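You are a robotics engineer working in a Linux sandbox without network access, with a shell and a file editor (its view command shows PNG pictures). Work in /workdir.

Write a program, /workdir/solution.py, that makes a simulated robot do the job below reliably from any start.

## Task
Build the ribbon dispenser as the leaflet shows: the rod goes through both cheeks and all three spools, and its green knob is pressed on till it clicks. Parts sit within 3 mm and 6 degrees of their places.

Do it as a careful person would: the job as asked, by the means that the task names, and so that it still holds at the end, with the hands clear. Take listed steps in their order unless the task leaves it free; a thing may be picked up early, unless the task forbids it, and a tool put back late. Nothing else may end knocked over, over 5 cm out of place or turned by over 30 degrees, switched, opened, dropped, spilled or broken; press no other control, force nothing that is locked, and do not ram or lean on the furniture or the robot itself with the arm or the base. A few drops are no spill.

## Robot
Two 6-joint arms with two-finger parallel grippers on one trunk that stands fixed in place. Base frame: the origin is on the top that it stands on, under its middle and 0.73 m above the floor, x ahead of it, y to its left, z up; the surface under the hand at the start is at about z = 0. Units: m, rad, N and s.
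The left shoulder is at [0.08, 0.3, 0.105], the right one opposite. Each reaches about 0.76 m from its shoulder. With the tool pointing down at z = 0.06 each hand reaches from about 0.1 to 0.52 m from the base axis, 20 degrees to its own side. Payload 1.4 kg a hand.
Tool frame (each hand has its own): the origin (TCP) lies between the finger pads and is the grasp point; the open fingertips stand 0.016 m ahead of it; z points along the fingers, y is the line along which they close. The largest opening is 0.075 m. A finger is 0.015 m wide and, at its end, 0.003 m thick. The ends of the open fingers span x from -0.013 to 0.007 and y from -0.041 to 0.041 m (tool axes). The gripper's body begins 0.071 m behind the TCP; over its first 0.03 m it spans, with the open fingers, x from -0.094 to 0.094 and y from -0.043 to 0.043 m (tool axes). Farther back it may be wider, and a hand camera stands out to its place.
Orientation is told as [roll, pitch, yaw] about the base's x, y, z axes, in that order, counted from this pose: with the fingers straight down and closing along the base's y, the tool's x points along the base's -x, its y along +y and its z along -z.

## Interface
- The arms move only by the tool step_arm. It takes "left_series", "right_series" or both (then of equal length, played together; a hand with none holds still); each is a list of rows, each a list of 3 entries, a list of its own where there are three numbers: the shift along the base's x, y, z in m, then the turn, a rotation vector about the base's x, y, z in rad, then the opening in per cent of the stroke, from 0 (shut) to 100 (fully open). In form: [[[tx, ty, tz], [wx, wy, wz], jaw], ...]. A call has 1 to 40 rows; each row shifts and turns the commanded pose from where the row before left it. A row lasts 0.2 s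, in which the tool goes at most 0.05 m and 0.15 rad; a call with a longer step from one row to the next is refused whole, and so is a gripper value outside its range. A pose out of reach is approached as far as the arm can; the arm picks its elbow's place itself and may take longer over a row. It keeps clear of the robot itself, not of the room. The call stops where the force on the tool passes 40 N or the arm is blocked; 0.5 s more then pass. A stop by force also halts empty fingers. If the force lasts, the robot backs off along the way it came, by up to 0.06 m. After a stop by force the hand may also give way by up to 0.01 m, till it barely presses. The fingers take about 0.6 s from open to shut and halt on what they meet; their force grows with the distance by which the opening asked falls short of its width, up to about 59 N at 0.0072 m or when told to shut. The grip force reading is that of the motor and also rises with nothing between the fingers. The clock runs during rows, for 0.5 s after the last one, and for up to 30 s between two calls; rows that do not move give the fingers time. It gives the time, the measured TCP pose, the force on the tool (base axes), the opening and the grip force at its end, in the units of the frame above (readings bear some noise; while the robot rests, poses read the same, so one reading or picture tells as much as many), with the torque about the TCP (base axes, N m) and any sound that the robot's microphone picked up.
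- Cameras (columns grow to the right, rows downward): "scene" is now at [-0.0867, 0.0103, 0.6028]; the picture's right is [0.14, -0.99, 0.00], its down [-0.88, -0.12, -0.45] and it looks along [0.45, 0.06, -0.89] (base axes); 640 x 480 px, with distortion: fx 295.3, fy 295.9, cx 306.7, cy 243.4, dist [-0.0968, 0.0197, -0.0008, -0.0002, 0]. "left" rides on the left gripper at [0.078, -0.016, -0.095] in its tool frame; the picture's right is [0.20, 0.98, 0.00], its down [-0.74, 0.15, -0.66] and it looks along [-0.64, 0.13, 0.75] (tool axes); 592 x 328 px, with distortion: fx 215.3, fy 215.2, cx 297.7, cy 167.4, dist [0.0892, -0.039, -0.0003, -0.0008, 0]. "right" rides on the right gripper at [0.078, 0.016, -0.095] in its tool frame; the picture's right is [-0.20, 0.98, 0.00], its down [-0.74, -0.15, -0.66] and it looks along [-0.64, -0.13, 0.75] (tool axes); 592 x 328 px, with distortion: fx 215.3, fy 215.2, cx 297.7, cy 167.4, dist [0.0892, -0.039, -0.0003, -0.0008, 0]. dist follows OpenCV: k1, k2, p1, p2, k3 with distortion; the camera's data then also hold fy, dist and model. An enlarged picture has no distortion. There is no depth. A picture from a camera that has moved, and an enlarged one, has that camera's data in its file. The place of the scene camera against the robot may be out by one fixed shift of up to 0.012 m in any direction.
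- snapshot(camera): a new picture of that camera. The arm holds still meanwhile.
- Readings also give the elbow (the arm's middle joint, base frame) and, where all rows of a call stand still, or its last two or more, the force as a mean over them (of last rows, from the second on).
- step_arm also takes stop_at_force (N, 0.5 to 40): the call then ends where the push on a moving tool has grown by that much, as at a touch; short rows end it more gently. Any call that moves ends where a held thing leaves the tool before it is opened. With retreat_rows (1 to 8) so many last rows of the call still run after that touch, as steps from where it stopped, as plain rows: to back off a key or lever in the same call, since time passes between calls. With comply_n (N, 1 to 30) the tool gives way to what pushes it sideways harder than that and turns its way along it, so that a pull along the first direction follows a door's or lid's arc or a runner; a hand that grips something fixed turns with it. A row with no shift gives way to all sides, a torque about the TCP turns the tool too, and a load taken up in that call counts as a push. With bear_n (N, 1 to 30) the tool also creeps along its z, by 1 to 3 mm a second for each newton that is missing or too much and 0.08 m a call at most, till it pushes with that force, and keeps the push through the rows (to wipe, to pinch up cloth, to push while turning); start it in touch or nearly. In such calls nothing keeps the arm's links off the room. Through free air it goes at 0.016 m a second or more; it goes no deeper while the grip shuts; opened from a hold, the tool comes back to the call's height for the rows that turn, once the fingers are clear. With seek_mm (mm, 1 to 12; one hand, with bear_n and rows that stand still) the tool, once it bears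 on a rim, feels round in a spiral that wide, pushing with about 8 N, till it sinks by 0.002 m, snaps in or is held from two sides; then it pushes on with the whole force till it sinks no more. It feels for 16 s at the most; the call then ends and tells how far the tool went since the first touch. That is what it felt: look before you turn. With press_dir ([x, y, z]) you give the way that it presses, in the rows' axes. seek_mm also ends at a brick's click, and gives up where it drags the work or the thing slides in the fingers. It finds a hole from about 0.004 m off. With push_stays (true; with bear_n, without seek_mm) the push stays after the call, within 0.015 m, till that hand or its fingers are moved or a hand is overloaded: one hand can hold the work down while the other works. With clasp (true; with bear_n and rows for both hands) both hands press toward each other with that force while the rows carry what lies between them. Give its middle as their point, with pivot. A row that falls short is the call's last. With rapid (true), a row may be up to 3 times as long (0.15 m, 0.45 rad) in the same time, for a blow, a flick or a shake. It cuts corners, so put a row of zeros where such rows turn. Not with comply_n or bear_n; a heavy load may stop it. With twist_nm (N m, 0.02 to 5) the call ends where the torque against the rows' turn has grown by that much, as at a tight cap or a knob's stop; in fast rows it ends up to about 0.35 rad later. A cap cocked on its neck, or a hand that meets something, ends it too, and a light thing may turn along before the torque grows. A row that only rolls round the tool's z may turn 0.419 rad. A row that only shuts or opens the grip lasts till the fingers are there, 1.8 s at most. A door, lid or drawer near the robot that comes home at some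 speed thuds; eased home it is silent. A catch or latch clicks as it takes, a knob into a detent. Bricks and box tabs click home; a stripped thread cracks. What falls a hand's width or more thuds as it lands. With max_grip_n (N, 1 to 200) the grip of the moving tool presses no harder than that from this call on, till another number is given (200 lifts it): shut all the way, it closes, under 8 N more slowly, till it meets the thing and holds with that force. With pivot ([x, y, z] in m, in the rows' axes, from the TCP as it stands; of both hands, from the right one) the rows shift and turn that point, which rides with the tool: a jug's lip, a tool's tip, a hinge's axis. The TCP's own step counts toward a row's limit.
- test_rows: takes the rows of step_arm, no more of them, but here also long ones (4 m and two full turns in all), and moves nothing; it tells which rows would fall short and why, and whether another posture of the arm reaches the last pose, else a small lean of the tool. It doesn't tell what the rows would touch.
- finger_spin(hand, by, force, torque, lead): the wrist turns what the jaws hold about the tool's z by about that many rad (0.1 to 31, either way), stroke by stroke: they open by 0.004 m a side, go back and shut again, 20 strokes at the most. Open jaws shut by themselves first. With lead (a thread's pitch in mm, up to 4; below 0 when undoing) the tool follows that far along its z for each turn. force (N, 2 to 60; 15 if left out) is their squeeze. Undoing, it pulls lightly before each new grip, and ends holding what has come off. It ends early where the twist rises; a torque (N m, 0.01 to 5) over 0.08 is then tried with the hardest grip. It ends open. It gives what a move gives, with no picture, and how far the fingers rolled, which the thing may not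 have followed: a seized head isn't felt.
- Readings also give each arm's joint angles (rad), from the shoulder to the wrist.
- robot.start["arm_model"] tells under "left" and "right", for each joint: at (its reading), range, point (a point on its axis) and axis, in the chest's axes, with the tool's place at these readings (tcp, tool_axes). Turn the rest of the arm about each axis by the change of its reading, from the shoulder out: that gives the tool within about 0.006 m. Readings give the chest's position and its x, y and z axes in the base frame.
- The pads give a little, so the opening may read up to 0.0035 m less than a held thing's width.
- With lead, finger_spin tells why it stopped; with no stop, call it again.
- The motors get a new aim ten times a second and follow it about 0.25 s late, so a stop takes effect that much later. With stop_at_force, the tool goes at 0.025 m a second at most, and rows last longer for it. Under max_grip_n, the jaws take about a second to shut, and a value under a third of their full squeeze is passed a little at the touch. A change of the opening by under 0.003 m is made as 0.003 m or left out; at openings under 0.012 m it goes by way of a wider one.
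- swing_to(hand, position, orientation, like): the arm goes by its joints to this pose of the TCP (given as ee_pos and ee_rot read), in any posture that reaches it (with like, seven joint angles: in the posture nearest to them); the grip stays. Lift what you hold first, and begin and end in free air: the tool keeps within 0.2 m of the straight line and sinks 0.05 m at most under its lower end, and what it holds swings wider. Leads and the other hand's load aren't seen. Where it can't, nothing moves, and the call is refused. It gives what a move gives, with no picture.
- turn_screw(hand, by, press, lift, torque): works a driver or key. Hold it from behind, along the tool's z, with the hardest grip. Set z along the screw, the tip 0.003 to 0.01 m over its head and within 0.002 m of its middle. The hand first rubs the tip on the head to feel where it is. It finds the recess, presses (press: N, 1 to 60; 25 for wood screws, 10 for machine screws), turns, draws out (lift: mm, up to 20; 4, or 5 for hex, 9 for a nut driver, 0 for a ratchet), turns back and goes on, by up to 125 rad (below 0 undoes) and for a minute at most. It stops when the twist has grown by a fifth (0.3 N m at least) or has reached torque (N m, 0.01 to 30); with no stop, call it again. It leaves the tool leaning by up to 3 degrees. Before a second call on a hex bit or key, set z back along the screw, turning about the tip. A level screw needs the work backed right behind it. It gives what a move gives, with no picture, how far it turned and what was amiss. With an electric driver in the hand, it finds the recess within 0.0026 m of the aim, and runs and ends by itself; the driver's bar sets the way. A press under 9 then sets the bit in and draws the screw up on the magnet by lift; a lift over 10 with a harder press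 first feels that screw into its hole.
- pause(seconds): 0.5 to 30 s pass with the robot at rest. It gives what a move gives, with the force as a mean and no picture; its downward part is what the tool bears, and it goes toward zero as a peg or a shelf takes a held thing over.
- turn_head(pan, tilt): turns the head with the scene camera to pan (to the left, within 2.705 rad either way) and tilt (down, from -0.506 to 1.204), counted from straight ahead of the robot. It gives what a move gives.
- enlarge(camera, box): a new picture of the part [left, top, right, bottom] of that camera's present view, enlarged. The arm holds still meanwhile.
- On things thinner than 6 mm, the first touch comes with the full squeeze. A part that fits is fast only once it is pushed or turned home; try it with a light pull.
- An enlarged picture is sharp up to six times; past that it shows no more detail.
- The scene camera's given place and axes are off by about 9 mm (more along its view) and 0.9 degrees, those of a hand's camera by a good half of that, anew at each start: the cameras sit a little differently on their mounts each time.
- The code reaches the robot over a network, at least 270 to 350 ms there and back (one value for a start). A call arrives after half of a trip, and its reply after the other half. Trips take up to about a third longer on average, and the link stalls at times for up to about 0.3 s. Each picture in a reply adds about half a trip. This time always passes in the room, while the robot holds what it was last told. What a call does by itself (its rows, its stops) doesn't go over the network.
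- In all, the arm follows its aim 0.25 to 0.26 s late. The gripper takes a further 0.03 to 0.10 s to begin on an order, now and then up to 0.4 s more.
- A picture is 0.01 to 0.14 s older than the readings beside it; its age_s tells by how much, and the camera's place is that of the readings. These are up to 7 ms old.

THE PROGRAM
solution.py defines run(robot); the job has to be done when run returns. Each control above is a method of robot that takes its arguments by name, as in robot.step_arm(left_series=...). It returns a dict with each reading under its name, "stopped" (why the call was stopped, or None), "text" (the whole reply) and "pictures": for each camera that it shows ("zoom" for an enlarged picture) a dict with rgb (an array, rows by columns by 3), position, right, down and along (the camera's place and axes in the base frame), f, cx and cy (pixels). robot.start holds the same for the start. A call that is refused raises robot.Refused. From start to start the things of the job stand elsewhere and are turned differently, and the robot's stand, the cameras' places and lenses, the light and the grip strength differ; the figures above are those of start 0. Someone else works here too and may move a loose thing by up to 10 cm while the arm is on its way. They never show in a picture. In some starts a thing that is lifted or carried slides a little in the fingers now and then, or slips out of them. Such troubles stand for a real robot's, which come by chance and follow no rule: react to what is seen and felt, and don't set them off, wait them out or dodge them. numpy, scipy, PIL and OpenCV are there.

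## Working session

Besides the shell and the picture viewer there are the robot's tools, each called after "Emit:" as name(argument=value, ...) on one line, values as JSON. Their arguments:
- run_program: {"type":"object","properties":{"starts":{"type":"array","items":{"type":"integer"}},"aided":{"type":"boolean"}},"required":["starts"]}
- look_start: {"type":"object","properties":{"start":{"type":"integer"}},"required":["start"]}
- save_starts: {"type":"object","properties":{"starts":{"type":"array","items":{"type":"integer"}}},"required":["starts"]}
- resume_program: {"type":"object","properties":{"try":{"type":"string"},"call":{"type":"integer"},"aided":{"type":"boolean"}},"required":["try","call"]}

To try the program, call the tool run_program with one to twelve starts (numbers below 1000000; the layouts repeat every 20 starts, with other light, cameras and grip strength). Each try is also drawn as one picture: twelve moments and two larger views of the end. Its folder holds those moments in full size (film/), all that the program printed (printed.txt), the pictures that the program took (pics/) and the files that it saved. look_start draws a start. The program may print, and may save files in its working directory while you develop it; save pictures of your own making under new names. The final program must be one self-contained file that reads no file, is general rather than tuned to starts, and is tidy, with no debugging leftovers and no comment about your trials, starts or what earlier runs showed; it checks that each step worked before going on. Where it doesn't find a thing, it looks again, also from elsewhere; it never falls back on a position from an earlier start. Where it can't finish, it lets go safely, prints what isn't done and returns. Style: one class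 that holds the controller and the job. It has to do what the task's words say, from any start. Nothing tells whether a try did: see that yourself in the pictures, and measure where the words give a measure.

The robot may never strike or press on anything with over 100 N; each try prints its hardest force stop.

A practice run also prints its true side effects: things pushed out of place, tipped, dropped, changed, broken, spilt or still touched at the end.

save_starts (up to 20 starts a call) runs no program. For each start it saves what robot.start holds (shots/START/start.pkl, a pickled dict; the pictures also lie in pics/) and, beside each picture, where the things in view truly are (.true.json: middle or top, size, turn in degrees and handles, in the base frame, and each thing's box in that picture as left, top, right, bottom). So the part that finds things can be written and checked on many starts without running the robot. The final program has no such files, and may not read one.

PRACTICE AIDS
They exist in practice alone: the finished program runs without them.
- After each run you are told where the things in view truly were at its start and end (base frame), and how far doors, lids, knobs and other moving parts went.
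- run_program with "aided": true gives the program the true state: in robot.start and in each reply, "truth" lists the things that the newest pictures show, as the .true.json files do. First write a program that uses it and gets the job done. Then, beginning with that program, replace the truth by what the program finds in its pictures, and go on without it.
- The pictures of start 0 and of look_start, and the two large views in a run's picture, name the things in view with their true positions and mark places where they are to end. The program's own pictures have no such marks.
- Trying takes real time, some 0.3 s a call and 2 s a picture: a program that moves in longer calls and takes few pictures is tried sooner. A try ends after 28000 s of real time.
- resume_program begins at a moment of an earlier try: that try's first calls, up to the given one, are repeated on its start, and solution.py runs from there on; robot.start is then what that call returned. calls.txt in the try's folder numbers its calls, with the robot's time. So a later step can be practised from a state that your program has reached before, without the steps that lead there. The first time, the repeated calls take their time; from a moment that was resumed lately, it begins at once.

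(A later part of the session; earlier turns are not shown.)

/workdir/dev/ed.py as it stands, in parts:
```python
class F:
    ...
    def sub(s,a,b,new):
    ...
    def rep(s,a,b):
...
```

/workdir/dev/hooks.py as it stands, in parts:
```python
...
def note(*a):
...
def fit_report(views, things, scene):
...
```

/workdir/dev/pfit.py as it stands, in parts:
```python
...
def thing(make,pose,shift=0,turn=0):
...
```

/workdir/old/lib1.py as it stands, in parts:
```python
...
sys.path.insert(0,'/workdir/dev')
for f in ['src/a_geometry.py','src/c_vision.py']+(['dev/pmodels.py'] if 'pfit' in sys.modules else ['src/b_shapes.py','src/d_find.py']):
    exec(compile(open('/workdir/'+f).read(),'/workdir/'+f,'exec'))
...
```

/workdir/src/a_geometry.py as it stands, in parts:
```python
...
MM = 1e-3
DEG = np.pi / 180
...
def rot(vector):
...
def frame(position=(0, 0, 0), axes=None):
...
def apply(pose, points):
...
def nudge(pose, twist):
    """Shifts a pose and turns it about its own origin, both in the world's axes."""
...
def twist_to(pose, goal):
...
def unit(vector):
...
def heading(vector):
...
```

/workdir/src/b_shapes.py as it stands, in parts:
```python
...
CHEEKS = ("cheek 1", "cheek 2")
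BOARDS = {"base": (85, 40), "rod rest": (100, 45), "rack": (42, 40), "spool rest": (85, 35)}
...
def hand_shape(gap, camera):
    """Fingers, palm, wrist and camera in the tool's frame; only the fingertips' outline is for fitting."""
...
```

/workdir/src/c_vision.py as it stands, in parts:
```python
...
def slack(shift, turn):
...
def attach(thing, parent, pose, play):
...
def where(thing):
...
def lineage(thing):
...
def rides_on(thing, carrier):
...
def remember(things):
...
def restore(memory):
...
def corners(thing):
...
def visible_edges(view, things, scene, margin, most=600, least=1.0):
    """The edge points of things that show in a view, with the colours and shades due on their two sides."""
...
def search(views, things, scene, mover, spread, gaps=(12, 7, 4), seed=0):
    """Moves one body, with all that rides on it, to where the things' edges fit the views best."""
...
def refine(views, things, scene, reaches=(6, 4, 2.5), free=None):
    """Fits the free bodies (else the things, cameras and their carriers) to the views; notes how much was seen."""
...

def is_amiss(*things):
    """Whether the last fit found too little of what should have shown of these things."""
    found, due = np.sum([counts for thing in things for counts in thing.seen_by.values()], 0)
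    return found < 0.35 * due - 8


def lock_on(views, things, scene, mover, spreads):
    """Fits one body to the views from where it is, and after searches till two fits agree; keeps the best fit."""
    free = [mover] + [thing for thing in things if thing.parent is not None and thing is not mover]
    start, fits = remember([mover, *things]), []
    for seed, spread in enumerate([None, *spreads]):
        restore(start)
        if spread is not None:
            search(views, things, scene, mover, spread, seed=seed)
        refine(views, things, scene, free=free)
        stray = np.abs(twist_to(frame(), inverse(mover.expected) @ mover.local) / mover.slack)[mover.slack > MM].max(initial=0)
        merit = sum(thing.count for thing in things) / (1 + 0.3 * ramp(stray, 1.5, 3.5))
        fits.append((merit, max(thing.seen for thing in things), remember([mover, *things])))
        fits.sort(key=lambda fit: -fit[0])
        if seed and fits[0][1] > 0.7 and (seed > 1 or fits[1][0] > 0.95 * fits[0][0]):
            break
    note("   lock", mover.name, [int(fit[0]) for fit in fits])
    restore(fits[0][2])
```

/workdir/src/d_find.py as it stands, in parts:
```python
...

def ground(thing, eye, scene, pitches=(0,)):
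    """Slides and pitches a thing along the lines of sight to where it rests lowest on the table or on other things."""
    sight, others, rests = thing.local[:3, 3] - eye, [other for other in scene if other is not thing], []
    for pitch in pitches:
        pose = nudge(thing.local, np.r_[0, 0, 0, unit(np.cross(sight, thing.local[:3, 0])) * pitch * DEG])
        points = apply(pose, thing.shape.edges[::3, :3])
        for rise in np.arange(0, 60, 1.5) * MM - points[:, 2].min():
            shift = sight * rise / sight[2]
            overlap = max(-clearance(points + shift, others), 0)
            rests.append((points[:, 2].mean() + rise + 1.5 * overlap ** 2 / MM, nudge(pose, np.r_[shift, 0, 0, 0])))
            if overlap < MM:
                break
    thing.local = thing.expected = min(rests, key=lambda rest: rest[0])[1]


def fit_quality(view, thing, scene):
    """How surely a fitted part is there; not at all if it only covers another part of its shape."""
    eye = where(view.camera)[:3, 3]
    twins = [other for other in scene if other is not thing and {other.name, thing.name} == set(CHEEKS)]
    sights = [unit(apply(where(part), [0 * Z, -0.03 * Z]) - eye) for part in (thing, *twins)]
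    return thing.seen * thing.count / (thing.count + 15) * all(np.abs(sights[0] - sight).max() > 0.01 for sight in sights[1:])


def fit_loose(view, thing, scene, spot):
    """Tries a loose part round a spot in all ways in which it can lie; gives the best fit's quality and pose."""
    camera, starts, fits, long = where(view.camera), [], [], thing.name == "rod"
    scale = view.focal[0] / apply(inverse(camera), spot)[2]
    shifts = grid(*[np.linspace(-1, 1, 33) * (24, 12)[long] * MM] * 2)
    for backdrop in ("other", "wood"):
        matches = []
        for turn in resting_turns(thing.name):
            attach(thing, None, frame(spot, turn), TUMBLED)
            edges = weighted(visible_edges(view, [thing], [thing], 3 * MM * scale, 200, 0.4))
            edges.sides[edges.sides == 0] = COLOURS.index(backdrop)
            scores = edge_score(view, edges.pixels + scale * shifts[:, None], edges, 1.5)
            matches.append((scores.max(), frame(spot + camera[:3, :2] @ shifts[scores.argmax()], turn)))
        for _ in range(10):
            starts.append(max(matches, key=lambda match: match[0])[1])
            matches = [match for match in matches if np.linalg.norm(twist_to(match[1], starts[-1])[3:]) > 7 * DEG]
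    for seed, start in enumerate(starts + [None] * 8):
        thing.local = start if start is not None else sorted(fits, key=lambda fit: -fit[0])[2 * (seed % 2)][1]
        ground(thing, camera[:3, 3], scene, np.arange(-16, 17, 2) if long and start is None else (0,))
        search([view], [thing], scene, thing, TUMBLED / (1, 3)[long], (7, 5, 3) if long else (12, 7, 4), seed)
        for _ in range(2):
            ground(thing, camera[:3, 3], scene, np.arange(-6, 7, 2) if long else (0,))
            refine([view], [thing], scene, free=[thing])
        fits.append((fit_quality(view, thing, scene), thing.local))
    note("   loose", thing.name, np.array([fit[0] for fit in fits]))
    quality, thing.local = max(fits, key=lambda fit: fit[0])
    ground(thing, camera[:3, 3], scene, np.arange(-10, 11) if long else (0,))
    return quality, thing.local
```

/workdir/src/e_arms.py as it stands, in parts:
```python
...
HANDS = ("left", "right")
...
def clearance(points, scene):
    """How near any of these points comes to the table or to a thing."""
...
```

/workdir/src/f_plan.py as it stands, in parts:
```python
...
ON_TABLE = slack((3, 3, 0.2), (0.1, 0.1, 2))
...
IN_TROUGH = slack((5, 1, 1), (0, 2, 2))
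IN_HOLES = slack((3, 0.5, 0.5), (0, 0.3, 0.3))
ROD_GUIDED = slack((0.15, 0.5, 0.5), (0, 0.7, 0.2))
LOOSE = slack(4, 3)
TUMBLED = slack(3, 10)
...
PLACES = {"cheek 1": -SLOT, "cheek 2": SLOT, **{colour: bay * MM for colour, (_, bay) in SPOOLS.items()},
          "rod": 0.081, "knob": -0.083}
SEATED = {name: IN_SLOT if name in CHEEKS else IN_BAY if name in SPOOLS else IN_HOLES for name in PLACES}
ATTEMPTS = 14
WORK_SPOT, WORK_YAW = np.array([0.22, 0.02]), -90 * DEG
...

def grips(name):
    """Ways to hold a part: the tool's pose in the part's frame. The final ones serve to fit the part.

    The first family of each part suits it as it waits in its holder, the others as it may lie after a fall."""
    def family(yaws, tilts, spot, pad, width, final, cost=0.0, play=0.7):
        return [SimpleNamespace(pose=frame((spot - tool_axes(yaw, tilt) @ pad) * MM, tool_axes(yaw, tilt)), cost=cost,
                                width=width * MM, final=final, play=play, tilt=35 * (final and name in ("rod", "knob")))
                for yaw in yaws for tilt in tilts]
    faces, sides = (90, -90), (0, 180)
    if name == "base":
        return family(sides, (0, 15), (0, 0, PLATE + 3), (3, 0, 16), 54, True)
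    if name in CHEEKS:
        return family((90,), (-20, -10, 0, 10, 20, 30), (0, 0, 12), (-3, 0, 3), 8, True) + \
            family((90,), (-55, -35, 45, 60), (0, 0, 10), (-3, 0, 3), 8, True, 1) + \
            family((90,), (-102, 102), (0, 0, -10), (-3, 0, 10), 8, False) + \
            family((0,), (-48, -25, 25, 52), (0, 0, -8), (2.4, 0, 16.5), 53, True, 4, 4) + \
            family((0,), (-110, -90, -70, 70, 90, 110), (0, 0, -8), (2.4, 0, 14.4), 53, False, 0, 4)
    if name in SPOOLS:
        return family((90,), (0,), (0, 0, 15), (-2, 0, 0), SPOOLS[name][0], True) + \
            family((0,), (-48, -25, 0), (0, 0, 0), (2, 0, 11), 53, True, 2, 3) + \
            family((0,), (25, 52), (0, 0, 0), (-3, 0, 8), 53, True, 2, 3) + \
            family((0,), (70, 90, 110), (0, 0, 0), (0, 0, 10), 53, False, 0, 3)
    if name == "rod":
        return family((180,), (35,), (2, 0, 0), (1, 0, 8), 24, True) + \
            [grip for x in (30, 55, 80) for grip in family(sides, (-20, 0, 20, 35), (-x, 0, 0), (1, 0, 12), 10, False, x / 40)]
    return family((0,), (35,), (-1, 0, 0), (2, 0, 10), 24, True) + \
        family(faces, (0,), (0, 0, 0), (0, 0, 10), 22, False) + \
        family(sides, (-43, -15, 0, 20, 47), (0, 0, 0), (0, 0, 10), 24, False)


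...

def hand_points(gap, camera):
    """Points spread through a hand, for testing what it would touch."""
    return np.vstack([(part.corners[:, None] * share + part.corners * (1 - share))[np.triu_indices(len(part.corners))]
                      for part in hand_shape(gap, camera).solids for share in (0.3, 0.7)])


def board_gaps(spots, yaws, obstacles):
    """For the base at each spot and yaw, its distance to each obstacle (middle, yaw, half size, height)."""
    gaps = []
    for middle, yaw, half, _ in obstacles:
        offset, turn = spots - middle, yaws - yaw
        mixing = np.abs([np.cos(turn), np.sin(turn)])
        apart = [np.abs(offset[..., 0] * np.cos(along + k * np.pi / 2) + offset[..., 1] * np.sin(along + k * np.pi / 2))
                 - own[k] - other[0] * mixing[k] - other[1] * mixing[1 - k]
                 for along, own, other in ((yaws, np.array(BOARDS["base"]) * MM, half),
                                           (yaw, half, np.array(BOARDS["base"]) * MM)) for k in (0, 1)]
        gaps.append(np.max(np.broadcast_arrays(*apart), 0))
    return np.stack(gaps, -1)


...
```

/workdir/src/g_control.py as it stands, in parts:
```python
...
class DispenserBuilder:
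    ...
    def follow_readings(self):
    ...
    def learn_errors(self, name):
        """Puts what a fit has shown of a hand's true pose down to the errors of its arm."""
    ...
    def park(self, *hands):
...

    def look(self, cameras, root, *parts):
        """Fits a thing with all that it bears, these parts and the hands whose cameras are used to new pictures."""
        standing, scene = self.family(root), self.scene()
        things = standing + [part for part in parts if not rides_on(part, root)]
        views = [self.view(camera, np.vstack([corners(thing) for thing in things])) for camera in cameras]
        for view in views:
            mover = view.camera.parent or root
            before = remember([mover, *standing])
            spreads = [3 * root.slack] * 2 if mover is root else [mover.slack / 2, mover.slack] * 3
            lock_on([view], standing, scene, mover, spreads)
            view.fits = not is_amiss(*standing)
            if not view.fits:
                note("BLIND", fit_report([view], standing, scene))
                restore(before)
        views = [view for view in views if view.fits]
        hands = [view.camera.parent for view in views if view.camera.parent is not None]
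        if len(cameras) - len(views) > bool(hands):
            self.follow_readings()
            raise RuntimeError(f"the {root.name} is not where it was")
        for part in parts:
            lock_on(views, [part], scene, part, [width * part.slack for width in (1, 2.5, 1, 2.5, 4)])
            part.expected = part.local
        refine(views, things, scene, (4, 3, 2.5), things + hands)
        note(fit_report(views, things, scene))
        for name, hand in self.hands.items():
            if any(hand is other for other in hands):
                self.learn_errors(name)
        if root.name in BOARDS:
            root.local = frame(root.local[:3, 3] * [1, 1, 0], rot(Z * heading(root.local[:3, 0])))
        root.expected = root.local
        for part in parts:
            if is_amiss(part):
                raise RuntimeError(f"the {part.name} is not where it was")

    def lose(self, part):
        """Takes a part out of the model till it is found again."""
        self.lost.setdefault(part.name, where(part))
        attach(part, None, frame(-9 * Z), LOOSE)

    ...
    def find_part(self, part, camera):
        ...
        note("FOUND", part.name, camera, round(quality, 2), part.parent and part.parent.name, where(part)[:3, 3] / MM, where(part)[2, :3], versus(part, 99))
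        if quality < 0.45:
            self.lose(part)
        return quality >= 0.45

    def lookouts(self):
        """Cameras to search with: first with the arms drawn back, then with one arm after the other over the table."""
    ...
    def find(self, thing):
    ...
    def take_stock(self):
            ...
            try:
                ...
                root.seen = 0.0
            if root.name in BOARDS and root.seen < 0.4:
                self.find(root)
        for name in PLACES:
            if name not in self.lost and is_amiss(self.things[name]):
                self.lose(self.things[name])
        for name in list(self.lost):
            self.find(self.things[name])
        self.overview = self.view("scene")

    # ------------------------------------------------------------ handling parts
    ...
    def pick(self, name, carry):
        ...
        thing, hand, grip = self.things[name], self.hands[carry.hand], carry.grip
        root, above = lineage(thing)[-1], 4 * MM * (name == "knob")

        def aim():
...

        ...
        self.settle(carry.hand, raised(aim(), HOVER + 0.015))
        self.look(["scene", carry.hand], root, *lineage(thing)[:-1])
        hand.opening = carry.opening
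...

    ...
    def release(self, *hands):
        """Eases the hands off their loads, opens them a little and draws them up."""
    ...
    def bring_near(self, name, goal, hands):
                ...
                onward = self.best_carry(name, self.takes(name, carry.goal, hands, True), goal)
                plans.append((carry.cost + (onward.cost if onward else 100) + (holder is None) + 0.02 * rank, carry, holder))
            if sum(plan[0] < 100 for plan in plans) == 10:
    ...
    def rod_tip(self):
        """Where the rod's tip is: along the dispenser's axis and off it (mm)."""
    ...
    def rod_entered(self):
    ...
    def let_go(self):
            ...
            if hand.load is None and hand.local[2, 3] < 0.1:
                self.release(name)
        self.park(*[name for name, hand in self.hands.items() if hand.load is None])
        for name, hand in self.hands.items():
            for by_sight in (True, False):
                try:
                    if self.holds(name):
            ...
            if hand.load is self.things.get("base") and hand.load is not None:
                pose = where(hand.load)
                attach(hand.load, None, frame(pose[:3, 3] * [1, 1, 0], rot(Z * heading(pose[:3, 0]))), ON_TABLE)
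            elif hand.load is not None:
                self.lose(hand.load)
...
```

```bash
cd /workdir && cat dev/build.py dev/hooks.py dev/r_a.py dev/ed.py dev/s.sh dev/v.py dev/lib.py; ls; ls dev runs* | head -120
```

```text
"""build.py [tail.py]: development build (with hooks); build.py final: the clean file."""
import glob,sys,re,dis,builtins,ast
src=''.join(open(f).read() for f in sorted(glob.glob('/workdir/src/*.py')))
if sys.argv[1:]==['final']:
    src=re.sub(r'(?m)^ *(note|checkpoint)\(.*\n','',src)
else:
    src+=open('/workdir/dev/hooks.py').read()+'\n\n'+open(sys.argv[1]).read()
code=compile(src,'s','exec'); g={}; exec(code,g)
def walk(c):
    for i in dis.get_instructions(c):
        if i.opname=='LOAD_GLOBAL': assert i.argval in g or hasattr(builtins,i.argval),('undefined',i.argval,c.co_name)
    for k in c.co_consts:
        if hasattr(k,'co_code'): walk(k)
walk(code)
import inspect
tree=ast.parse(src); cls=g['DispenserBuilder']
stored={n.attr for n in ast.walk(tree) if isinstance(n,ast.Attribute) and isinstance(n.ctx,ast.Store)}
for n in ast.walk(tree):
    if isinstance(n,ast.Attribute) and getattr(n.value,'id','')=='self': assert n.attr in stored or hasattr(cls,n.attr),('no attr',n.attr)
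    if isinstance(n,ast.Call) and not any(isinstance(a,ast.Starred) for a in n.args) and all(k.arg for k in n.keywords):
        f,extra=None,0
        if isinstance(n.func,ast.Name) and inspect.isfunction(g.get(n.func.id)): f=g[n.func.id]
        if isinstance(n.func,ast.Attribute) and getattr(n.func.value,'id','') in('self','job') and hasattr(cls,n.func.attr): f,extra=getattr(cls,n.func.attr),1
        if f:
            try: inspect.signature(f).bind(*[0]*(len(n.args)+extra),**{k.arg:0 for k in n.keywords})
            except TypeError as e: raise SystemExit(f'bad call line {n.lineno}: {ast.unparse(n)} {e}')
open('/workdir/solution.py','w').write(src); print(src.count('\n'),'lines')


# ================================================================ development hooks
import pickle as _pickle, time as _time, os as _os
np.set_printoptions(precision=2, suppress=True, linewidth=220)
DEV = SimpleNamespace(log=None, calls=0, t=0.0, truth={}, job=None, quiet=False, drop=None)
TRUE_NAMES = {"dispenser base": "base", "dispenser rod": "rod", "end knob": "knob", "red ribbon spool": "red",
              "yellow ribbon spool": "yellow", "blue ribbon spool": "blue", "slotted rack": "rack"}


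def note(*a):
    if DEV.log is None:
        print(*a)
    else:
        print(f"[{DEV.calls} {DEV.t:.0f}]", *a, file=DEV.log, flush=True)


def show(tw):
    return "(%.1f %.1f %.1f | %.1f %.1f %.1f)" % (*(tw[:3] / MM), *(tw[3:] / DEG))


def draw(view, things, scene, s=1):
    im = cv2.resize(view.rgb, None, fx=s, fy=s, interpolation=cv2.INTER_CUBIC)
    for t in things:
        e = visible_edges(view, [t], scene, 3, 1500)
        if not len(e.points):
            continue
        off, cl = find_edges(view, e, 2.5)
        for p, o, c in zip(e.pixels, off, cl):
            q = ((p + .5) * s - .5) * 16
            cv2.circle(im, (int(q[0]), int(q[1])), 12, (0, 255, 255) if abs(o) < 1.3 and c > .2 else (255, 0, 255), -1, cv2.LINE_AA, 4)
    return im


class Spy:
    def __init__(s, robot):
        s._r, s.start, s.Refused = robot, robot.start, robot.Refused
        s._truth(robot.start)

    def _truth(s, r):
        if r.get("truth"):
            d = {}
            for t in r["truth"]:
                d.setdefault(TRUE_NAMES.get(t["name"], t["name"]), []).append(dict(t, call=DEV.calls))
            DEV.truth.update(d)

    def __getattr__(s, name):
        def call(**k):
            cut = name == "step_arm" and DEV.drop is not None and DEV.drop(k)
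            r = getattr(s._r, name)(**k)
            if cut:
                r["stopped"] = "injected drop"
            DEV.calls += 1
            DEV.t = r.get("t", DEV.t)
            s._truth(r)
            with open("trace.pkl", "ab") as f:
                _pickle.dump((DEV.calls, name, k, {a: b for a, b in r.items() if a != "pictures"}), f)
            for p in r.get("pictures", {}).values():
                p["call"] = DEV.calls
            if name == "test_rows" and "every row" not in r["text"]:
                note("  test", r["text"][:200])
            if name == "step_arm":
                opts = {a: b for a, b in k.items() if "series" not in a}
                hands = [h for h in HANDS if h + "_series" in k]
                extra = [l for l in r["text"].split("\n") if l.strip() and l.split(":")[0] not in r]
                extra += ["STOP " + l[45:] for l in r["text"].split("\n") if "out of reach" in l]
                extra += [f"{a}: {b}" for a, b in r.items() if not a.startswith(("left", "right", "chest", "head", "t", "pictures", "stopped"))]
                note("  step", len(k[hands[0] + "_series"]), opts or "", *["%s %s F%s g%.1f/%.0f" % (h[0], np.array(r[h + "_ee_pos"]) * 1e3, np.array(r[h + "_ft_force"]), r[h + "_finger_gap"] * 1e3, r[h + "_grasp_force"]) for h in hands],
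                     "STOP " + r["stopped"] if r["stopped"] else "", *extra)
            return r
        return call


_make_view = make_view


def make_view(picture, camera):
    v = _make_view(picture, camera)
    v.call = picture.get("call", 0)
    return v


MIDDLE = {"rod": (-76, 0, 0), "base": (0, 0, 17.5), "rod rest": (0, 0, 12), "spool rest": (0, 0, 9), "rack": (0, 0, 7.5), "cheek 1": (0, 0, -8.5), "cheek 2": (0, 0, -8.5)}


def trace_text(e):
    import traceback
    return '' if isinstance(e, RuntimeError) else traceback.format_exc()


def versus(thing, age=3):
    ts = DEV.truth.get("dispenser cheek" if thing.name in CHEEKS else thing.name)
    if not ts or DEV.calls - ts[0]["call"] > age:
        return ""
    p = apply(where(thing), np.array(MIDDLE.get(thing.name, (0, 0, 0))) * MM)
    t = min(ts, key=lambda t: np.linalg.norm(p - t["centre"]))
    extra = " y%.1f" % wrap(heading(where(thing)[:3, 0]) / DEG - t["yaw"], 360 if thing.name == "base" else 90) if thing.name in (*BOARDS, *CHEEKS) else ""
    return "(%.1f %.1f %.1f%s%s)" % (*((p - t["centre"]) / MM), extra, " t%d" % t["tilt"] if t["tilt"] % 90 else "")


def fit_report(views, things, scene):
    if DEV.log is not None:
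        for v in views:
            cv2.imwrite(f"fit/{v.call:03d}.jpg", draw(v, things, scene)[:, :, ::-1], [cv2.IMWRITE_JPEG_QUALITY, 88])
    return " ".join(["  fit", ",".join(f"{v.camera.name[0]}{v.call}" for v in views), *["%s:%s%s" % (t.name.replace("cheek ", "c"), ",".join("%d" % (100 * a / b) if b > 9 else "-" for a, b in t.seen_by.values()), versus(t)) for t in things]])


def dump_state(job, path, extra=None):
    for v in job.stand.views * (job.overview is not None):
        v.layers.clear(); v.smooth = v.rgb = None
    if job.overview is not None:
        job.overview.layers.clear(); job.overview.smooth = None
    names = {id(v): k for k, v in job.shapes.items() if isinstance(k, str)}
    with open(path, "wb") as f:
        p = _pickle.Pickler(f); p.persistent_id = lambda o: names.get(id(o))
        p.dump(dict({k: v for k, v in job.__dict__.items() if k not in ("robot", "shapes") + ("overview",) * ("look" in path)}, extra=extra))


def load_state(path, robot=None):
    job = DispenserBuilder.__new__(DispenserBuilder)
    if not hasattr(DEV, "shapes"):
        DEV.shapes = all_shapes()
    job.shapes, job.robot = dict(DEV.shapes), robot
    u = _pickle.Unpickler(open(path, "rb")); u.persistent_load = job.shapes.get
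    job.__dict__.update(u.load())
    return job


def checkpoint(job, tag):
    if DEV.log is not None:
        dump_state(job, f"state/{DEV.calls:03d}.pkl")
    note("CHECKPOINT", tag)


_look = DispenserBuilder.look


def _logged_look(self, *a, **k):
    if DEV.log is not None:
        dump_state(self, f"state/look{DEV.calls + 1:03d}.pkl", (a, k))
    return _look(self, *a, **k)


DispenserBuilder.look = _logged_look


def dev_start(robot):
    DEV.log = open("log.txt", "w")
    _os.makedirs("fit", exist_ok=True); _os.makedirs("state", exist_ok=True)
    return Spy(robot)


def resumed(robot, run, call):
    import glob
    DEV.calls = call
    return load_state(glob.glob(f"/workdir/runs/{run}*")[0] + f"/state/{call:03d}.pkl", dev_start(robot))


def drop_once(job, names, seed=0):
    """Opens the fingers in the first long carry of each of these parts."""
    left, rng = list(names), np.random.default_rng(seed + int(job.robot.start["left_ee_pos"][0] * 1e4) + int(job.robot.start["pictures"]["scene"]["f"] * 10))

    def drop(k):
        for h in HANDS:
            rows, load = k.get(h + "_series"), job.hands[h].load
            if rows and load is not None and load.name in left:
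                way = np.linalg.norm(np.cumsum([r[0][:2] for r in rows], 0), axis=1)
                if way[-1] > 0.05:
                    i = int(np.argmax(way > min(rng.choice([0.02, 0.03, 0.05, rng.uniform(0, way[-1])]), way[-1] - 0.005)))
                    left.remove(load.name)
                    note("DROP", load.name, i)
                    k[h + "_series"] = rows[:i] + [[r[0], r[1], 100.0] for r in rows[i:i + 2]] + [[[0, 0, 0], [0, 0, 0], j] for j in (100.0, 0.0)]
                    return True
    DEV.drop = drop


def dev_work(job):
    try:
        job.work()
    except Exception as e:
        note("TROUBLE CRASH", repr(e), trace_text(e))
        print("CRASH", repr(e))
ATTEMPTS = 6


def run(robot):
    dev_work(DispenserBuilder(dev_start(robot)))
class F:
    def __init__(s,p): s.p='/workdir/'+p; s.s=open(s.p).read()
    def __enter__(s): return s
    def __exit__(s,*a):
        if a[0] is None: open(s.p,'w').write(s.s)
    def sub(s,a,b,new):
        i=s.s.index(a); j=s.s.index(b,i+1) if b else len(s.s); s.s=s.s[:i]+new+s.s[j:]
    def rep(s,a,b):
        assert a in s.s,a; s.s=s.s.replace(a,b)
#!/bin/bash
# s.sh RUN [pattern] [width]: summary of all starts of a run
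for d in /workdir/runs/$1*; do echo "== $(basename $d)"; grep -E "${2:-TROUBLE|FINAL|FOUND|STOP|heard|station}" $d/log.txt | sed -E 's/ (red|yellow|blue):[^)]*\)//g; s/ +/ /g' | cut -c1-${3:-220}; grep -A30 Traceback $d/printed.txt | tail -4; done
"""v.py cols width run:call,call run:call ... ; prefix call with p for the raw picture"""
import sys,glob,cv2
sys.path.insert(0,'/workdir/dev')
from mont import mont
from picmap import *
ims=[];lab=[]
for a in sys.argv[3:]:
    r,cs=a.split(':'); d=rundir(r)
    for c in cs.split(','):
        f=(glob.glob(f'{d}/fit/{int(c):03d}.jpg') if c[0]!='p' else []) or [picfile(r,int(c.lstrip("p")))]
        if f: ims.append(cv2.imread(f[0])[:,:,::-1].copy()); lab.append(f'{r}:{c}')
mont(ims,int(sys.argv[1]),'/workdir/my/a.png',int(sys.argv[2]),lab)
import pickle,sys,time,glob,json,os
sys.path.insert(0,'/workdir/dev')
exec(compile(''.join(open(f).read() for f in sorted(glob.glob('/workdir/src/*.py')))+open('/workdir/dev/hooks.py').read(),'all','exec'))
from mont import mont
from picmap import rundir,picfile
def pic(n,call):
    f=picfile(n,call)
    return dict(json.load(open(f[:-3]+'json')),rgb=cv2.imread(f)[:,:,::-1].copy(),call=call)
class Replay:
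    def __init__(s,n,call): s.n,s.call=n,call
    def enlarge(s,camera,box=None):
        s.call+=1; p=pic(s.n,s.call-1); return dict(pictures={'zoom':p,camera:p})
    snapshot=enlarge
def state(n,call,kind='look'): return load_state(f'{rundir(n)}/state/{kind}{call:03d}.pkl',Replay(n,call+(kind=='')))
def trace(n):
    f=open(rundir(n)+'/trace.pkl','rb'); out=[]
    while f.peek(1): out.append(pickle.load(f))
    return out
bak
bench
dev
my
old
pics
runs
shots
solution.py
src
start0
dev:
__pycache__
bench.py
bench_make.py
build.py
bv.py
ctl.py
ed.py
hooks.py
kin.py
l.sh
lib.py
mont.py
pfit.py
picmap.py
pmodels.py
r_a.py
r_b.py
r_c.py
r_d.py
r_probe.py
r_survey.py
rod.sh
s.sh
t1.py
t10.py
t11.py
t12.py
t13.py
t14.py
t2.py
t20.py
t21.py
t22.py
t23.py
t24.py
t25.py
t3.py
t30.py
t31.py
t32.py
t4.py
t5.py
t6.py
t7.py
t8.py
t9.py
v.py

runs:
002_start2
003_start2
004_start3
005_start4
006_start14
007_start12
007_start13
008_start12
009_start12
010_start13
010_start32
010_start8
011_start32
011_start8
012_start32
013_start32
014_start32
015_start32
016_start32
017_start32
018_start32
019_start32
020_start32
021_start32
022_start32
023_start32
024_start20
024_start21
024_start22
024_start26
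025_start21
026_start21
027_start40
027_start41
027_start42
027_start43
027_start44
027_start45
027_start46
027_start47
027_start48
027_start49
027_start50
027_start51
028_start52
028_start53
028_start54
028_start55
028_start56
028_start57
028_start58
028_start59
029_start54
030_start40
030_start42
030_start54
031_start61
031_start63
031_start64
031_start65
031_start66
031_start67
031_start68
031_start69
031_start70
031_start73
031_start74
031_start75
032_start61
032_start63
```

View /workdir/start0/pics/000_scene.png

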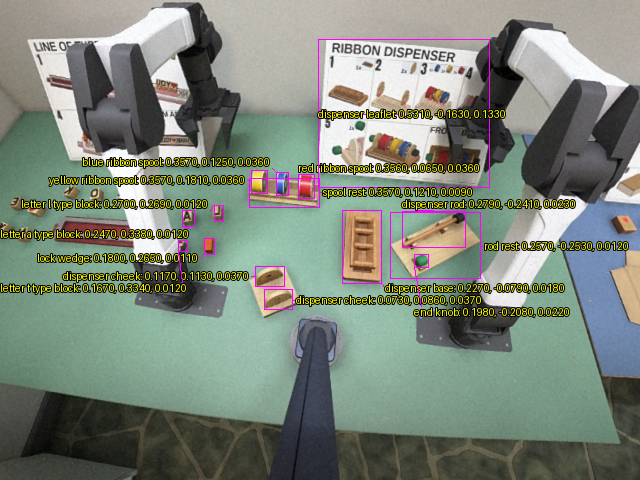

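```bash
cd /workdir && ls runs/032_start61 runs/032_start61/film | head -50; cat runs/032_start61/printed.txt; cp -r src bak/src_ctx8_start; ls shots | head -30
```

```text
runs/032_start61:
calls.txt
film
film.png
fit
log.txt
pics
printed.txt
solution.py
state
trace.pkl

runs/032_start61/film:
00_0s.png
01_16s.png
02_47s.png
03_84s.png
04_116s.png
05_163s.png
06_212s.png
07_309s.png
08_385s.png
09_536s.png
10_629s.png
11_703s.png
The dispenser is built.
0
1
10
11
12
13
14
15
16
17
18
19
2
3
4
5
6
7
8
9
```

```bash
cd /workdir && cat > /tmp/e1.py <<'EOF'
from ed import F
with F('src/f_plan.py') as f:
    f.rep('ROD_GUIDED = slack((0.15, 0.5, 0.5)','ROD_GUIDED = slack((1.2, 0.5, 0.5)')
    f.rep('''def grips(name):''','''def lay(part, pose):
    """Lets a part lie loose in this pose; its height is known better than its place."""
    if part.name not in CHEEKS:
        pose = pose @ frame(axes=rot(X * np.arctan2(-pose[2, 1], pose[2, 2])))
    attach(part, None, pose, slack(0.4 + 4 * (1 - np.abs(pose[2, :3])) ** 2, (3 * (part.name in CHEEKS), 3, 3)))


def grips(name):''')
    f.sub('def hand_points','def board_gaps','''def hand_points(gap, camera):
    """Points spread through a hand, for testing what it would touch; all but the fingers get a margin."""
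    hulls = [part.corners + 4 * MM * np.sign(part.corners - part.middle) * (part.middle[2] < -0.05)
             for part in hand_shape(gap, camera).solids]
    return np.vstack([(hull[:, None] * share + hull * (1 - share))[np.triu_indices(len(hull))]
                      for hull in hulls for share in (0.3, 0.7)])


''')
with F('src/c_vision.py') as f:
    f.sub('def is_amiss','def lock_on','''def share_seen(*things):
    """How much the last fit found of what should have shown of these things; what is all but hidden passes."""
    found, due = np.sum([counts for thing in things for counts in thing.seen_by.values()], 0)
    return (found + 8) / max(due, 1)


''')
EOF
PYTHONPATH=dev python3 /tmp/e1.py; grep -n "is_amiss\|LOOSE" src/*.py; cat dev/t23.py; cat dev/bench.py | head -60
```

```text
src/f_plan.py:12:LOOSE = slack(4, 3)
src/g_control.py:246:            view.fits = not is_amiss(*standing)
src/g_control.py:267:            if is_amiss(part):
src/g_control.py:273:        attach(part, None, frame(-9 * Z), LOOSE)
src/g_control.py:296:            fits.append((quality - 0.03, None, pose, LOOSE))
src/g_control.py:332:            if name not in self.lost and is_amiss(self.things[name]):
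src/g_control.py:541:        attach(load, holder, pose, LOOSE if holder is None else IN_TROUGH)
src/g_control.py:780:        return [name for name, place in places.items() if is_amiss(self.things[name]) or abs(place[0, 0]) < np.cos(6 * DEG)
from lib import *
import ast
def cases(s):
    n=f'28.{s}'; L=open(rundir(n)+'/log.txt').read().split('\n'); out=[]
    for l in L:
        if 'CHECKPOINT lost' in l: out.append(dict(n=n,c=int(l[1:].split()[0]),name=l.split('lost ')[1],true=[]))
        elif ' TRUE ' in l: out[-1]['true'].append(ast.literal_eval(l[l.index('{'):]))
    return out
if __name__=='__main__':
  only=sys.argv[2].split(',') if sys.argv[2:] else None
  for s in map(int,sys.argv[1].split(',')):
    cs=cases(s); job=state(cs[0]['n'],cs[0]['c'],''); cam=job.cameras['scene']; n=cs[0]['n']
    before=make_view(pic(n,8),cam)
    saved=pickle.load(open(f'/workdir/my/loose{s}.pkl','rb')) if os.path.exists(f'/workdir/my/loose{s}.pkl') else {}
    for k in cs:
        name=k['name']; part=job.things[name]; t0=time.time()
        over=make_view(pic(n,k['c']+1),cam)
        if only and name.split()[0] not in only:
            attach(part,None,saved[name],LOOSE); before=over; continue
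        attach(part,None,frame(-9*Z),LOOSE)
        others=[apply(where(job.things[o]),[0,0,-.0085]) for o in CHEEKS if o!=name] if name in CHEEKS else [np.zeros(3)]
        i=int(np.argmax([np.linalg.norm(t['centre']-others[0]) for t in k['true']])); t=k['true'][i]
        view=make_view(pic(n,k['c']+3+i),cam)
        gs=part_guesses(over,before,name,state(n,k['c'],'').things[name].last,job.scene()); before=over
        d=[abs(np.linalg.norm(g[:2]-t['centre'][:2])-(0.076 if name=='rod' else 0)) for g in gs]
        j=int(np.argmin(np.array(d)+0.02*np.arange(len(d)))) if gs else -1
        spot=gs[j] if gs and d[j]<0.035 else (np.array(t['centre']) if name!='rod' else gs[0])
        q,part.local=fit_loose(view,part,job.scene(),spot); part.expected=part.local; saved[name]=part.local
        p=apply(part.local,np.array(MIDDLE.get(name,(0,0,0)))*MM)
        print(s,name,'guess',j,np.round(np.array(d)[:j+1]*1e3),'q %.2f'%q,'err',(p-t['centre'])/MM,'axis z %.0f'%np.degrees(np.arcsin(part.local[2,0])),'true tilt',t['tilt'],'%.1fs'%(time.time()-t0),flush=True)
        cv2.imwrite(f'/workdir/my/loose_{s}_{name.replace(" ","")}.jpg',draw(view,[part],job.scene())[:,:,::-1])
    pickle.dump(saved,open(f'/workdir/my/loose{s}.pkl','wb'))
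from bv import *
import lib
DEV.quiet=True; lib.note=lambda *a:None
cases=[os.path.basename(f)[:-4] for f in sorted(glob.glob('/workdir/bench/*.pkl'))]
cases=[(n,)+case(n) for n in cases]; cases=[c for c in cases if c[2].camera.parent is not None and c[3][0].seen>.7]
def test(gaps=(12,7,4),reps=9,**k):
    ok=[]; t0=time.time(); rng=np.random.default_rng(1)
    for n,j,v,S,m in cases:
        true=m.local.copy(); pts=visible_edges(v,S[:1],j.scene(),3).points; p0=project(v,pts); r=0
        for i in range(reps):
            tw=rng.normal(size=6)*slack(7,2.5); m.local=m.expected=true@frame(tw[:3],rot(tw[3:]))
            search([v],S,j.scene(),m,m.slack,gaps,i); refine([v],S,j.scene(),free=[m])
            r+=np.abs(project(v,pts)-p0).mean()<1
        m.local=true; ok.append(int(r))
    print(gaps,k,'%.2f'%(sum(ok)/reps/len(ok)),''.join(map(str,ok)),'%.2fs'%((time.time()-t0)/reps/len(ok)),flush=True)
for a in sys.argv[1:]: eval('test(%s)'%a)
```

```bash
cd /workdir && cat > /tmp/e2.py <<'EOF'
from ed import F
with F('src/f_plan.py') as f:
    f.sub('def lay(','def grips','''def lay(part):
    """Lets a part lie loose where it is; its height is known better than its place."""
    pose, turned = where(part), part.name not in CHEEKS
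    pose = pose @ frame(axes=rot(X * np.arctan2(-pose[2, 1], pose[2, 2]) * turned))
    attach(part, None, pose, slack(0.4 + 4 * (1 - np.abs(pose[2, :3])) ** 2, (0 if turned else 3, 3, 3)))


''')
    f.rep('LOOSE = slack(4, 3)\n','')
    f.rep('ATTEMPTS = 14','MOST_STEPS, MOST_SETBACKS = 30, 14')
with F('src/d_find.py') as f:
    f.sub('def ground','def fit_quality','''def ground(thing, eye, scene, most_pitch, in_front):
    """Slides and pitches a thing along the lines of sight till it rests: as low as it can, or in front of all else."""
    sight, others, rests = thing.local[:3, 3] - eye, [other for other in scene if other is not thing], []
    for pitch in range(-most_pitch, most_pitch + 1, 2):
        pose = nudge(thing.local, np.r_[0, 0, 0, unit(np.cross(sight, thing.local[:3, 0])) * pitch * DEG])
        points = apply(pose, thing.shape.edges[::3, :3])
        for rise in np.arange(0, 60, 1.5)[::-1 if in_front else 1] * MM - points[:, 2].min():
            shift = sight * rise / sight[2]
            overlap = max(-clearance(points + shift, others), 0)
            rests.append((points[:, 2].mean() + rise + 1.5 * overlap ** 2 / MM, nudge(pose, np.r_[shift, 0, 0, 0])))
            if overlap > 3 * MM if in_front else overlap < MM:
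                break
    thing.local = thing.expected = min(rests, key=lambda rest: rest[0])[1]


''')
    f.sub('    for seed, start in enumerate(starts + [None] * 8):',None,'''    for seed, start in enumerate(starts + [None] * 8):
        thing.local = start if start is not None else fits[2 * (seed % 2)].pose
        in_front = start is None and seed % 4 > 1
        ground(thing, camera[:3, 3], scene, 16 * (long and start is None), in_front)
        search([view], [thing], scene, thing, TUMBLED / (1, 3)[long], (7, 5, 3) if long else (12, 7, 4), seed)
        for _ in range(2):
            ground(thing, camera[:3, 3], scene, 6 * long, in_front)
            refine([view], [thing], scene, free=[thing])
        shown, whole = (len(visible_edges(view, [thing], others, 3).points) + 1 for others in (scene, [thing]))
        quality = fit_quality(view, thing, scene)
        fits.append(SimpleNamespace(quality=quality, rank=quality * (1 + shown / whole), pose=thing.local, in_front=in_front))
        fits.sort(key=lambda fit: -fit.rank)
    note("   loose", thing.name, np.array([fit.quality * (1 - 2 * fit.in_front) for fit in fits[:8]]))
    thing.local = fits[0].pose
    ground(thing, camera[:3, 3], scene, 10 * long, fits[0].in_front)
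    return fits[0].quality, thing.local
''')
with F('src/g_control.py') as f:
    f.sub('    def look(self','    def lose','''    def look(self, cameras, root, *parts):
        """Fits a thing with all that it bears, these parts and the hands whose cameras are used to new pictures."""
        roots, scene = [root] + [part for part in parts if part.parent is None], self.scene()
        standing = [thing for each in roots for thing in self.family(each)]
        things = standing + [part for part in parts if not any(rides_on(part, each) for each in roots)]
        views = [self.view(camera, np.vstack([corners(thing) for thing in things])) for camera in cameras]
        for view in views:
            hand, before = view.camera.parent, remember([*self.hands.values(), *standing])
            if hand is None:
                for each in roots:
                    lock_on([view], self.family(each), scene, each, [3 * each.slack] * 2)
            else:
                lock_on([view], standing, scene, hand, [hand.slack / 2, hand.slack] * 3)
            view.share = share_seen(*standing)
            if view.share < 0.42:
                note("BLIND", fit_report([view], standing, scene))
                restore(before)
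        least = 0.55 if min(view.share for view in views) < 0.42 else 0
        views = [view for view in views if view.share > least]
        hands = [view.camera.name for view in views if view.camera.name in HANDS]
        if len(cameras) - len(views) > bool(hands):
            self.follow_readings()
            raise RuntimeError(f"the {root.name} is not where it was")
        for part in parts:
            lock_on(views, [part], scene, part, [width * part.slack for width in (1, 2.5, 1, 2.5, 4)])
            part.expected = part.local
        refine(views, things, scene, (4, 3, 2.5), things + [self.hands[hand] for hand in hands])
        note(fit_report(views, things, scene))
        for hand in hands:
            self.learn_errors(hand)
        if root.name in BOARDS:
            root.local = level(root.local)
        root.expected = root.local
        for part in parts:
            if share_seen(part) < 0.35:
                raise RuntimeError(f"the {part.name} is not where it was")

''')
    f.rep('attach(part, None, frame(-9 * Z), LOOSE)','attach(part, None, frame(-9 * Z), TUMBLED)')
    f.rep('fits.append((quality - 0.03, None, pose, LOOSE))','fits.append((quality - 0.03, None, pose, TUMBLED))')
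    f.rep('''        if quality < 0.45:
            self.lose(part)
''','''        if quality < 0.45:
            self.lose(part)
        elif part.parent is None:
            lay(part)
''')
    f.sub('''            if root.name in BOARDS and root.seen < 0.4:''','''        for name in list(self.lost):''','''            if root.name in BOARDS and root.seen < 0.4:
                self.find(root)
            elif root.name in PLACES and root.seen < 0.6:
                self.lose(root)
        for name in reversed(PLACES):
            threaded = name not in ("rod", "knob") and self.rod_entered() and self.rod_tip()[0] * MM < PLACES[name]
            if name not in self.lost and not threaded and share_seen(self.things[name]) < 0.35:
                self.lose(self.things[name])
''')
    f.rep('''        attach(load, holder, pose, LOOSE if holder is None else IN_TROUGH)
''','''        attach(load, holder, pose, IN_TROUGH)
        if holder is None:
            lay(load)
''')
    f.rep('if is_amiss(self.things[name]) or abs(place[0, 0]) < np.cos(6 * DEG)\n                or np','if share_seen(self.things[name]) < 0.35\n                or abs(place[0, 0]) < np.cos(6 * DEG) or np')
    f.rep('''        root, above = lineage(thing)[-1], 4 * MM * (name == "knob")
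''','''        root, above = lineage(thing)[-1], 6 * MM * (name == "knob")
        landmark = min([root] + [self.things[board] for board in BOARDS], key=lambda other: np.linalg.norm(
            twist_to(root.local, other.local)[:3]) + 0.16 * (other.name not in BOARDS))
''')
    f.rep('self.look(["scene", carry.hand], root, *lineage(thing)[:-1])','self.look(["scene", carry.hand], landmark, *[thing] * (thing is not landmark))')
    f.rep('(holder is None) + 0.02 * rank','2 * (holder is None) + 0.02 * rank')
    f.rep('''                pose = where(hand.load)
                attach(hand.load, None, frame(pose[:3, 3] * [1, 1, 0], rot(Z * heading(pose[:3, 0]))), ON_TABLE)
''','''                attach(hand.load, None, level(where(hand.load)), ON_TABLE)
''')
    f.rep('''                self.release(name)
            self.park(name)
''','''                self.release(name)
            self.park(name)
            hand.errors = np.zeros(9)
        self.follow_readings()
''')
with F('src/f_plan.py') as f:
    f.rep('def lay(','''def level(pose):
    """The pose of a board that has come to lie flat on the table."""
    return frame(pose[:3, 3] * [1, 1, 0], rot(Z * heading(pose[:3, 0])))


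def lay(''')
EOF
PYTHONPATH=dev python3 /tmp/e2.py; grep -n "TIP\|TROUBLE" runs/032_start68/log.txt | cut -c1-200 | head -30; grep -h "  test" runs/032_start74/log.txt | cut -c1-260 | sort | uniq -c | sort -rn | head; cat dev/r_probe.py
```

```text
327:[208 387] TIP 92 (0, 0) [93.09 -0.83 -3.48] [-0.31  0.56] [247.43  15.21]
343:[215 395] TIP 83 (0, 0) [81.68  1.6   1.74] [-0.32  0.45] [247.34  15.18]
357:[221 401] TIP 75 (0, 0) [75.39  0.34  0.35] [0.1  0.51] [247.34  15.19]
373:[228 410] TIP 63 (0, 0) [61.87 -0.6  -0.75] [0.03 0.57] [247.36  15.19]
385:[233 416] TIP 54 (0, 0) [54.79 -0.56 -0.87] [0.06 0.63] [247.37  15.19]
401:[240 423] TIP 42 (0, 0) [42.49 -0.55 -0.21] [0.12 0.73] [247.35  15.22]
421:[249 433] TIP 23 (0, 0) [23.5  -0.81 -0.75] [-0.06  0.68] [247.3  15.2]
437:[256 442] TIP 11 (0, 0) [10.29 -1.38 -0.51] [0.29 0.63] [247.32  15.17]
461:[267 454] TIP -14 (0, 0) [-13.45  -0.37  -1.37] [0.21 1.09] [247.32  15.17]
477:[274 462] TIP -26 (0, 0) [-26.57   0.66   0.73] [0.01 0.44] [247.3   15.12]
505:[287 477] TIP -57 (0, 0) [-56.95  -1.17  -0.76] [0.25 0.86] [247.27  15.13]
521:[294 485] TIP -69 (0, 0) [-68.93   0.06   0.47] [-0.14  0.31] [247.28  15.1 ]
537:[301 493] TROUBLE RuntimeError('the rod is not where it was') 
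659:[362 563] TROUBLE in put_back: the rod is not where it was
702:[409 638] TROUBLE RuntimeError('the base is not in sight') 
737:[448 692] TROUBLE RuntimeError('the base is not in sight') 
772:[487 747] TROUBLE RuntimeError('the base is not in sight') 
807:[526 802] TROUBLE RuntimeError('the base is not in sight') 
842:[565 857] TROUBLE RuntimeError('the base is not in sight') 
      1 [93 150]   test left hand would fall short: row 10 (row 10: the arm would meet the robot's body; short by 0.02 m and 0.0 rad; no clear posture reaches the last pose from here; it does with the tool turned by [0.14, 0
      1 [92 150]   test left hand would fall short: row 10 (row 10: the arm would meet the robot's body; short by 0.007 m and 0.0 rad; no clear posture reaches the last pose from here; it does with the tool turned by [0.14, 
      1 [75 120]   test left hand would fall short: row 9 (row 9: the arm would meet the robot's body; short by 0.021 m and 0.0 rad; no clear posture reaches the last pose from here; it does with the tool turned by [0.14, 0.
      1 [74 120]   test left hand would fall short: row 10 (row 10: the arm would meet the robot's body; short by 0.007 m and 0.0 rad; no clear posture reaches the last pose from here; it does with the tool turned by [0.14, 
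      1 [58 89]   test right hand would fall short: row 11 (row 11: the arm would meet the other arm; short by 0.033 m and 0.0 rad; no clear posture reaches the last pose from here; it does with the tool turned by [0.244, 0
      1 [57 89]   test left hand would fall short: row 10 (row 10: the arm would meet the robot's body; short by 0.006 m and 0.0 rad; no clear posture reaches the last pose from here; it does with the tool turned by [0.14, 
      1 [129 210]   test left hand would fall short: row 10 (row 10: the arm would meet the robot's body; short by 0.02 m and 0.0 rad; no clear posture reaches the last pose from here; it does with the tool turned by [0.14, 0
      1 [128 210]   test left hand would fall short: row 10 (row 10: the arm would meet the robot's body; short by 0.007 m and 0.0 rad; no clear posture reaches the last pose from here; it does with the tool turned by [0.14, 
      1 [111 180]   test left hand would fall short: row 10 (row 10: the arm would meet the robot's body; short by 0.02 m and 0.0 rad; no clear posture reaches the last pose from here; it does with the tool turned by [0.14, 0
      1 [110 180]   test left hand would fall short: row 10 (row 10: the arm would meet the robot's body; short by 0.007 m and 0.0 rad; no clear posture reaches the last pose from here; it does with the tool turned by [0.14, 
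def run(robot):
    job = DispenserBuilder(robot)
    job.park(*HANDS)
    print([h.arm.points[0] for h in job.hands.values()])
    def text(hand, goal):
        *way, above, goal = job.route(hand, goal)
        way = [*way[::3], above, raised(goal, HOVER), goal]
        rows = job.rows(hand, [job.hands[hand].command, *way])
        return robot.test_rows(**{hand + "_series": rows})["text"]
    for hand, column, bearing, faces in (("left", job.hands["left"].arm.points[0], -62, (-27, 153, 5)), ("right", job.hands["left"].arm.points[0], -62, (-27,)),
                                         ("left", job.hands["left"].arm.points[0], -30, (-27, 153)), ("left", np.zeros(3), 35, (20, 200)), ("right", np.zeros(3), 35, (20,))):
        job.hands[hand].opening = 0.03
        for face in faces:
            out = []
            for k in (0, 2, 5):
                grip = job.grips["cheek 1"][k]
                lo, hi = 0.06, 0.188
                for _ in range(6):
                    d = (lo + hi) / 2
                    pose = frame(column * [1, 1, 0] + rot(Z * bearing * DEG) @ X * d + Z * 0.0456, rot(Z * face * DEG)) @ grip.pose
                    t = text(hand, pose) if solve_arm(job.hands[hand].arm, [pose])[1][0] > 0 else "ik"
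                    if "every row" in t: hi = d
                    else: lo, why = d, t[30:90]
                out.append(round(hi * 1e3))
            print(hand, column[:2].round(3), bearing, face, out, why)
    for tilt in (35, 45):
        spot = np.array([0.27, 0, 0.13])
        job.hands["left"].opening, job.hands["right"].opening = 0.05, 0.03
        job.move({"left": job.route("left", frame(spot, tool_axes(-90, tilt)))}, 0.04)
        for roll in (0, 90, -90):
            lo, hi = -0.02, 0.108
            for _ in range(6):
                d = (lo + hi) / 2
                t = text("right", frame(spot - Y * d, tool_axes(90, tilt) @ rot(Z * roll * DEG)))
                if "every row" in t: hi = d
                else: lo, why = d, t[30:90]
            print("handover", tilt, roll, round(hi * 1e3), why)
```

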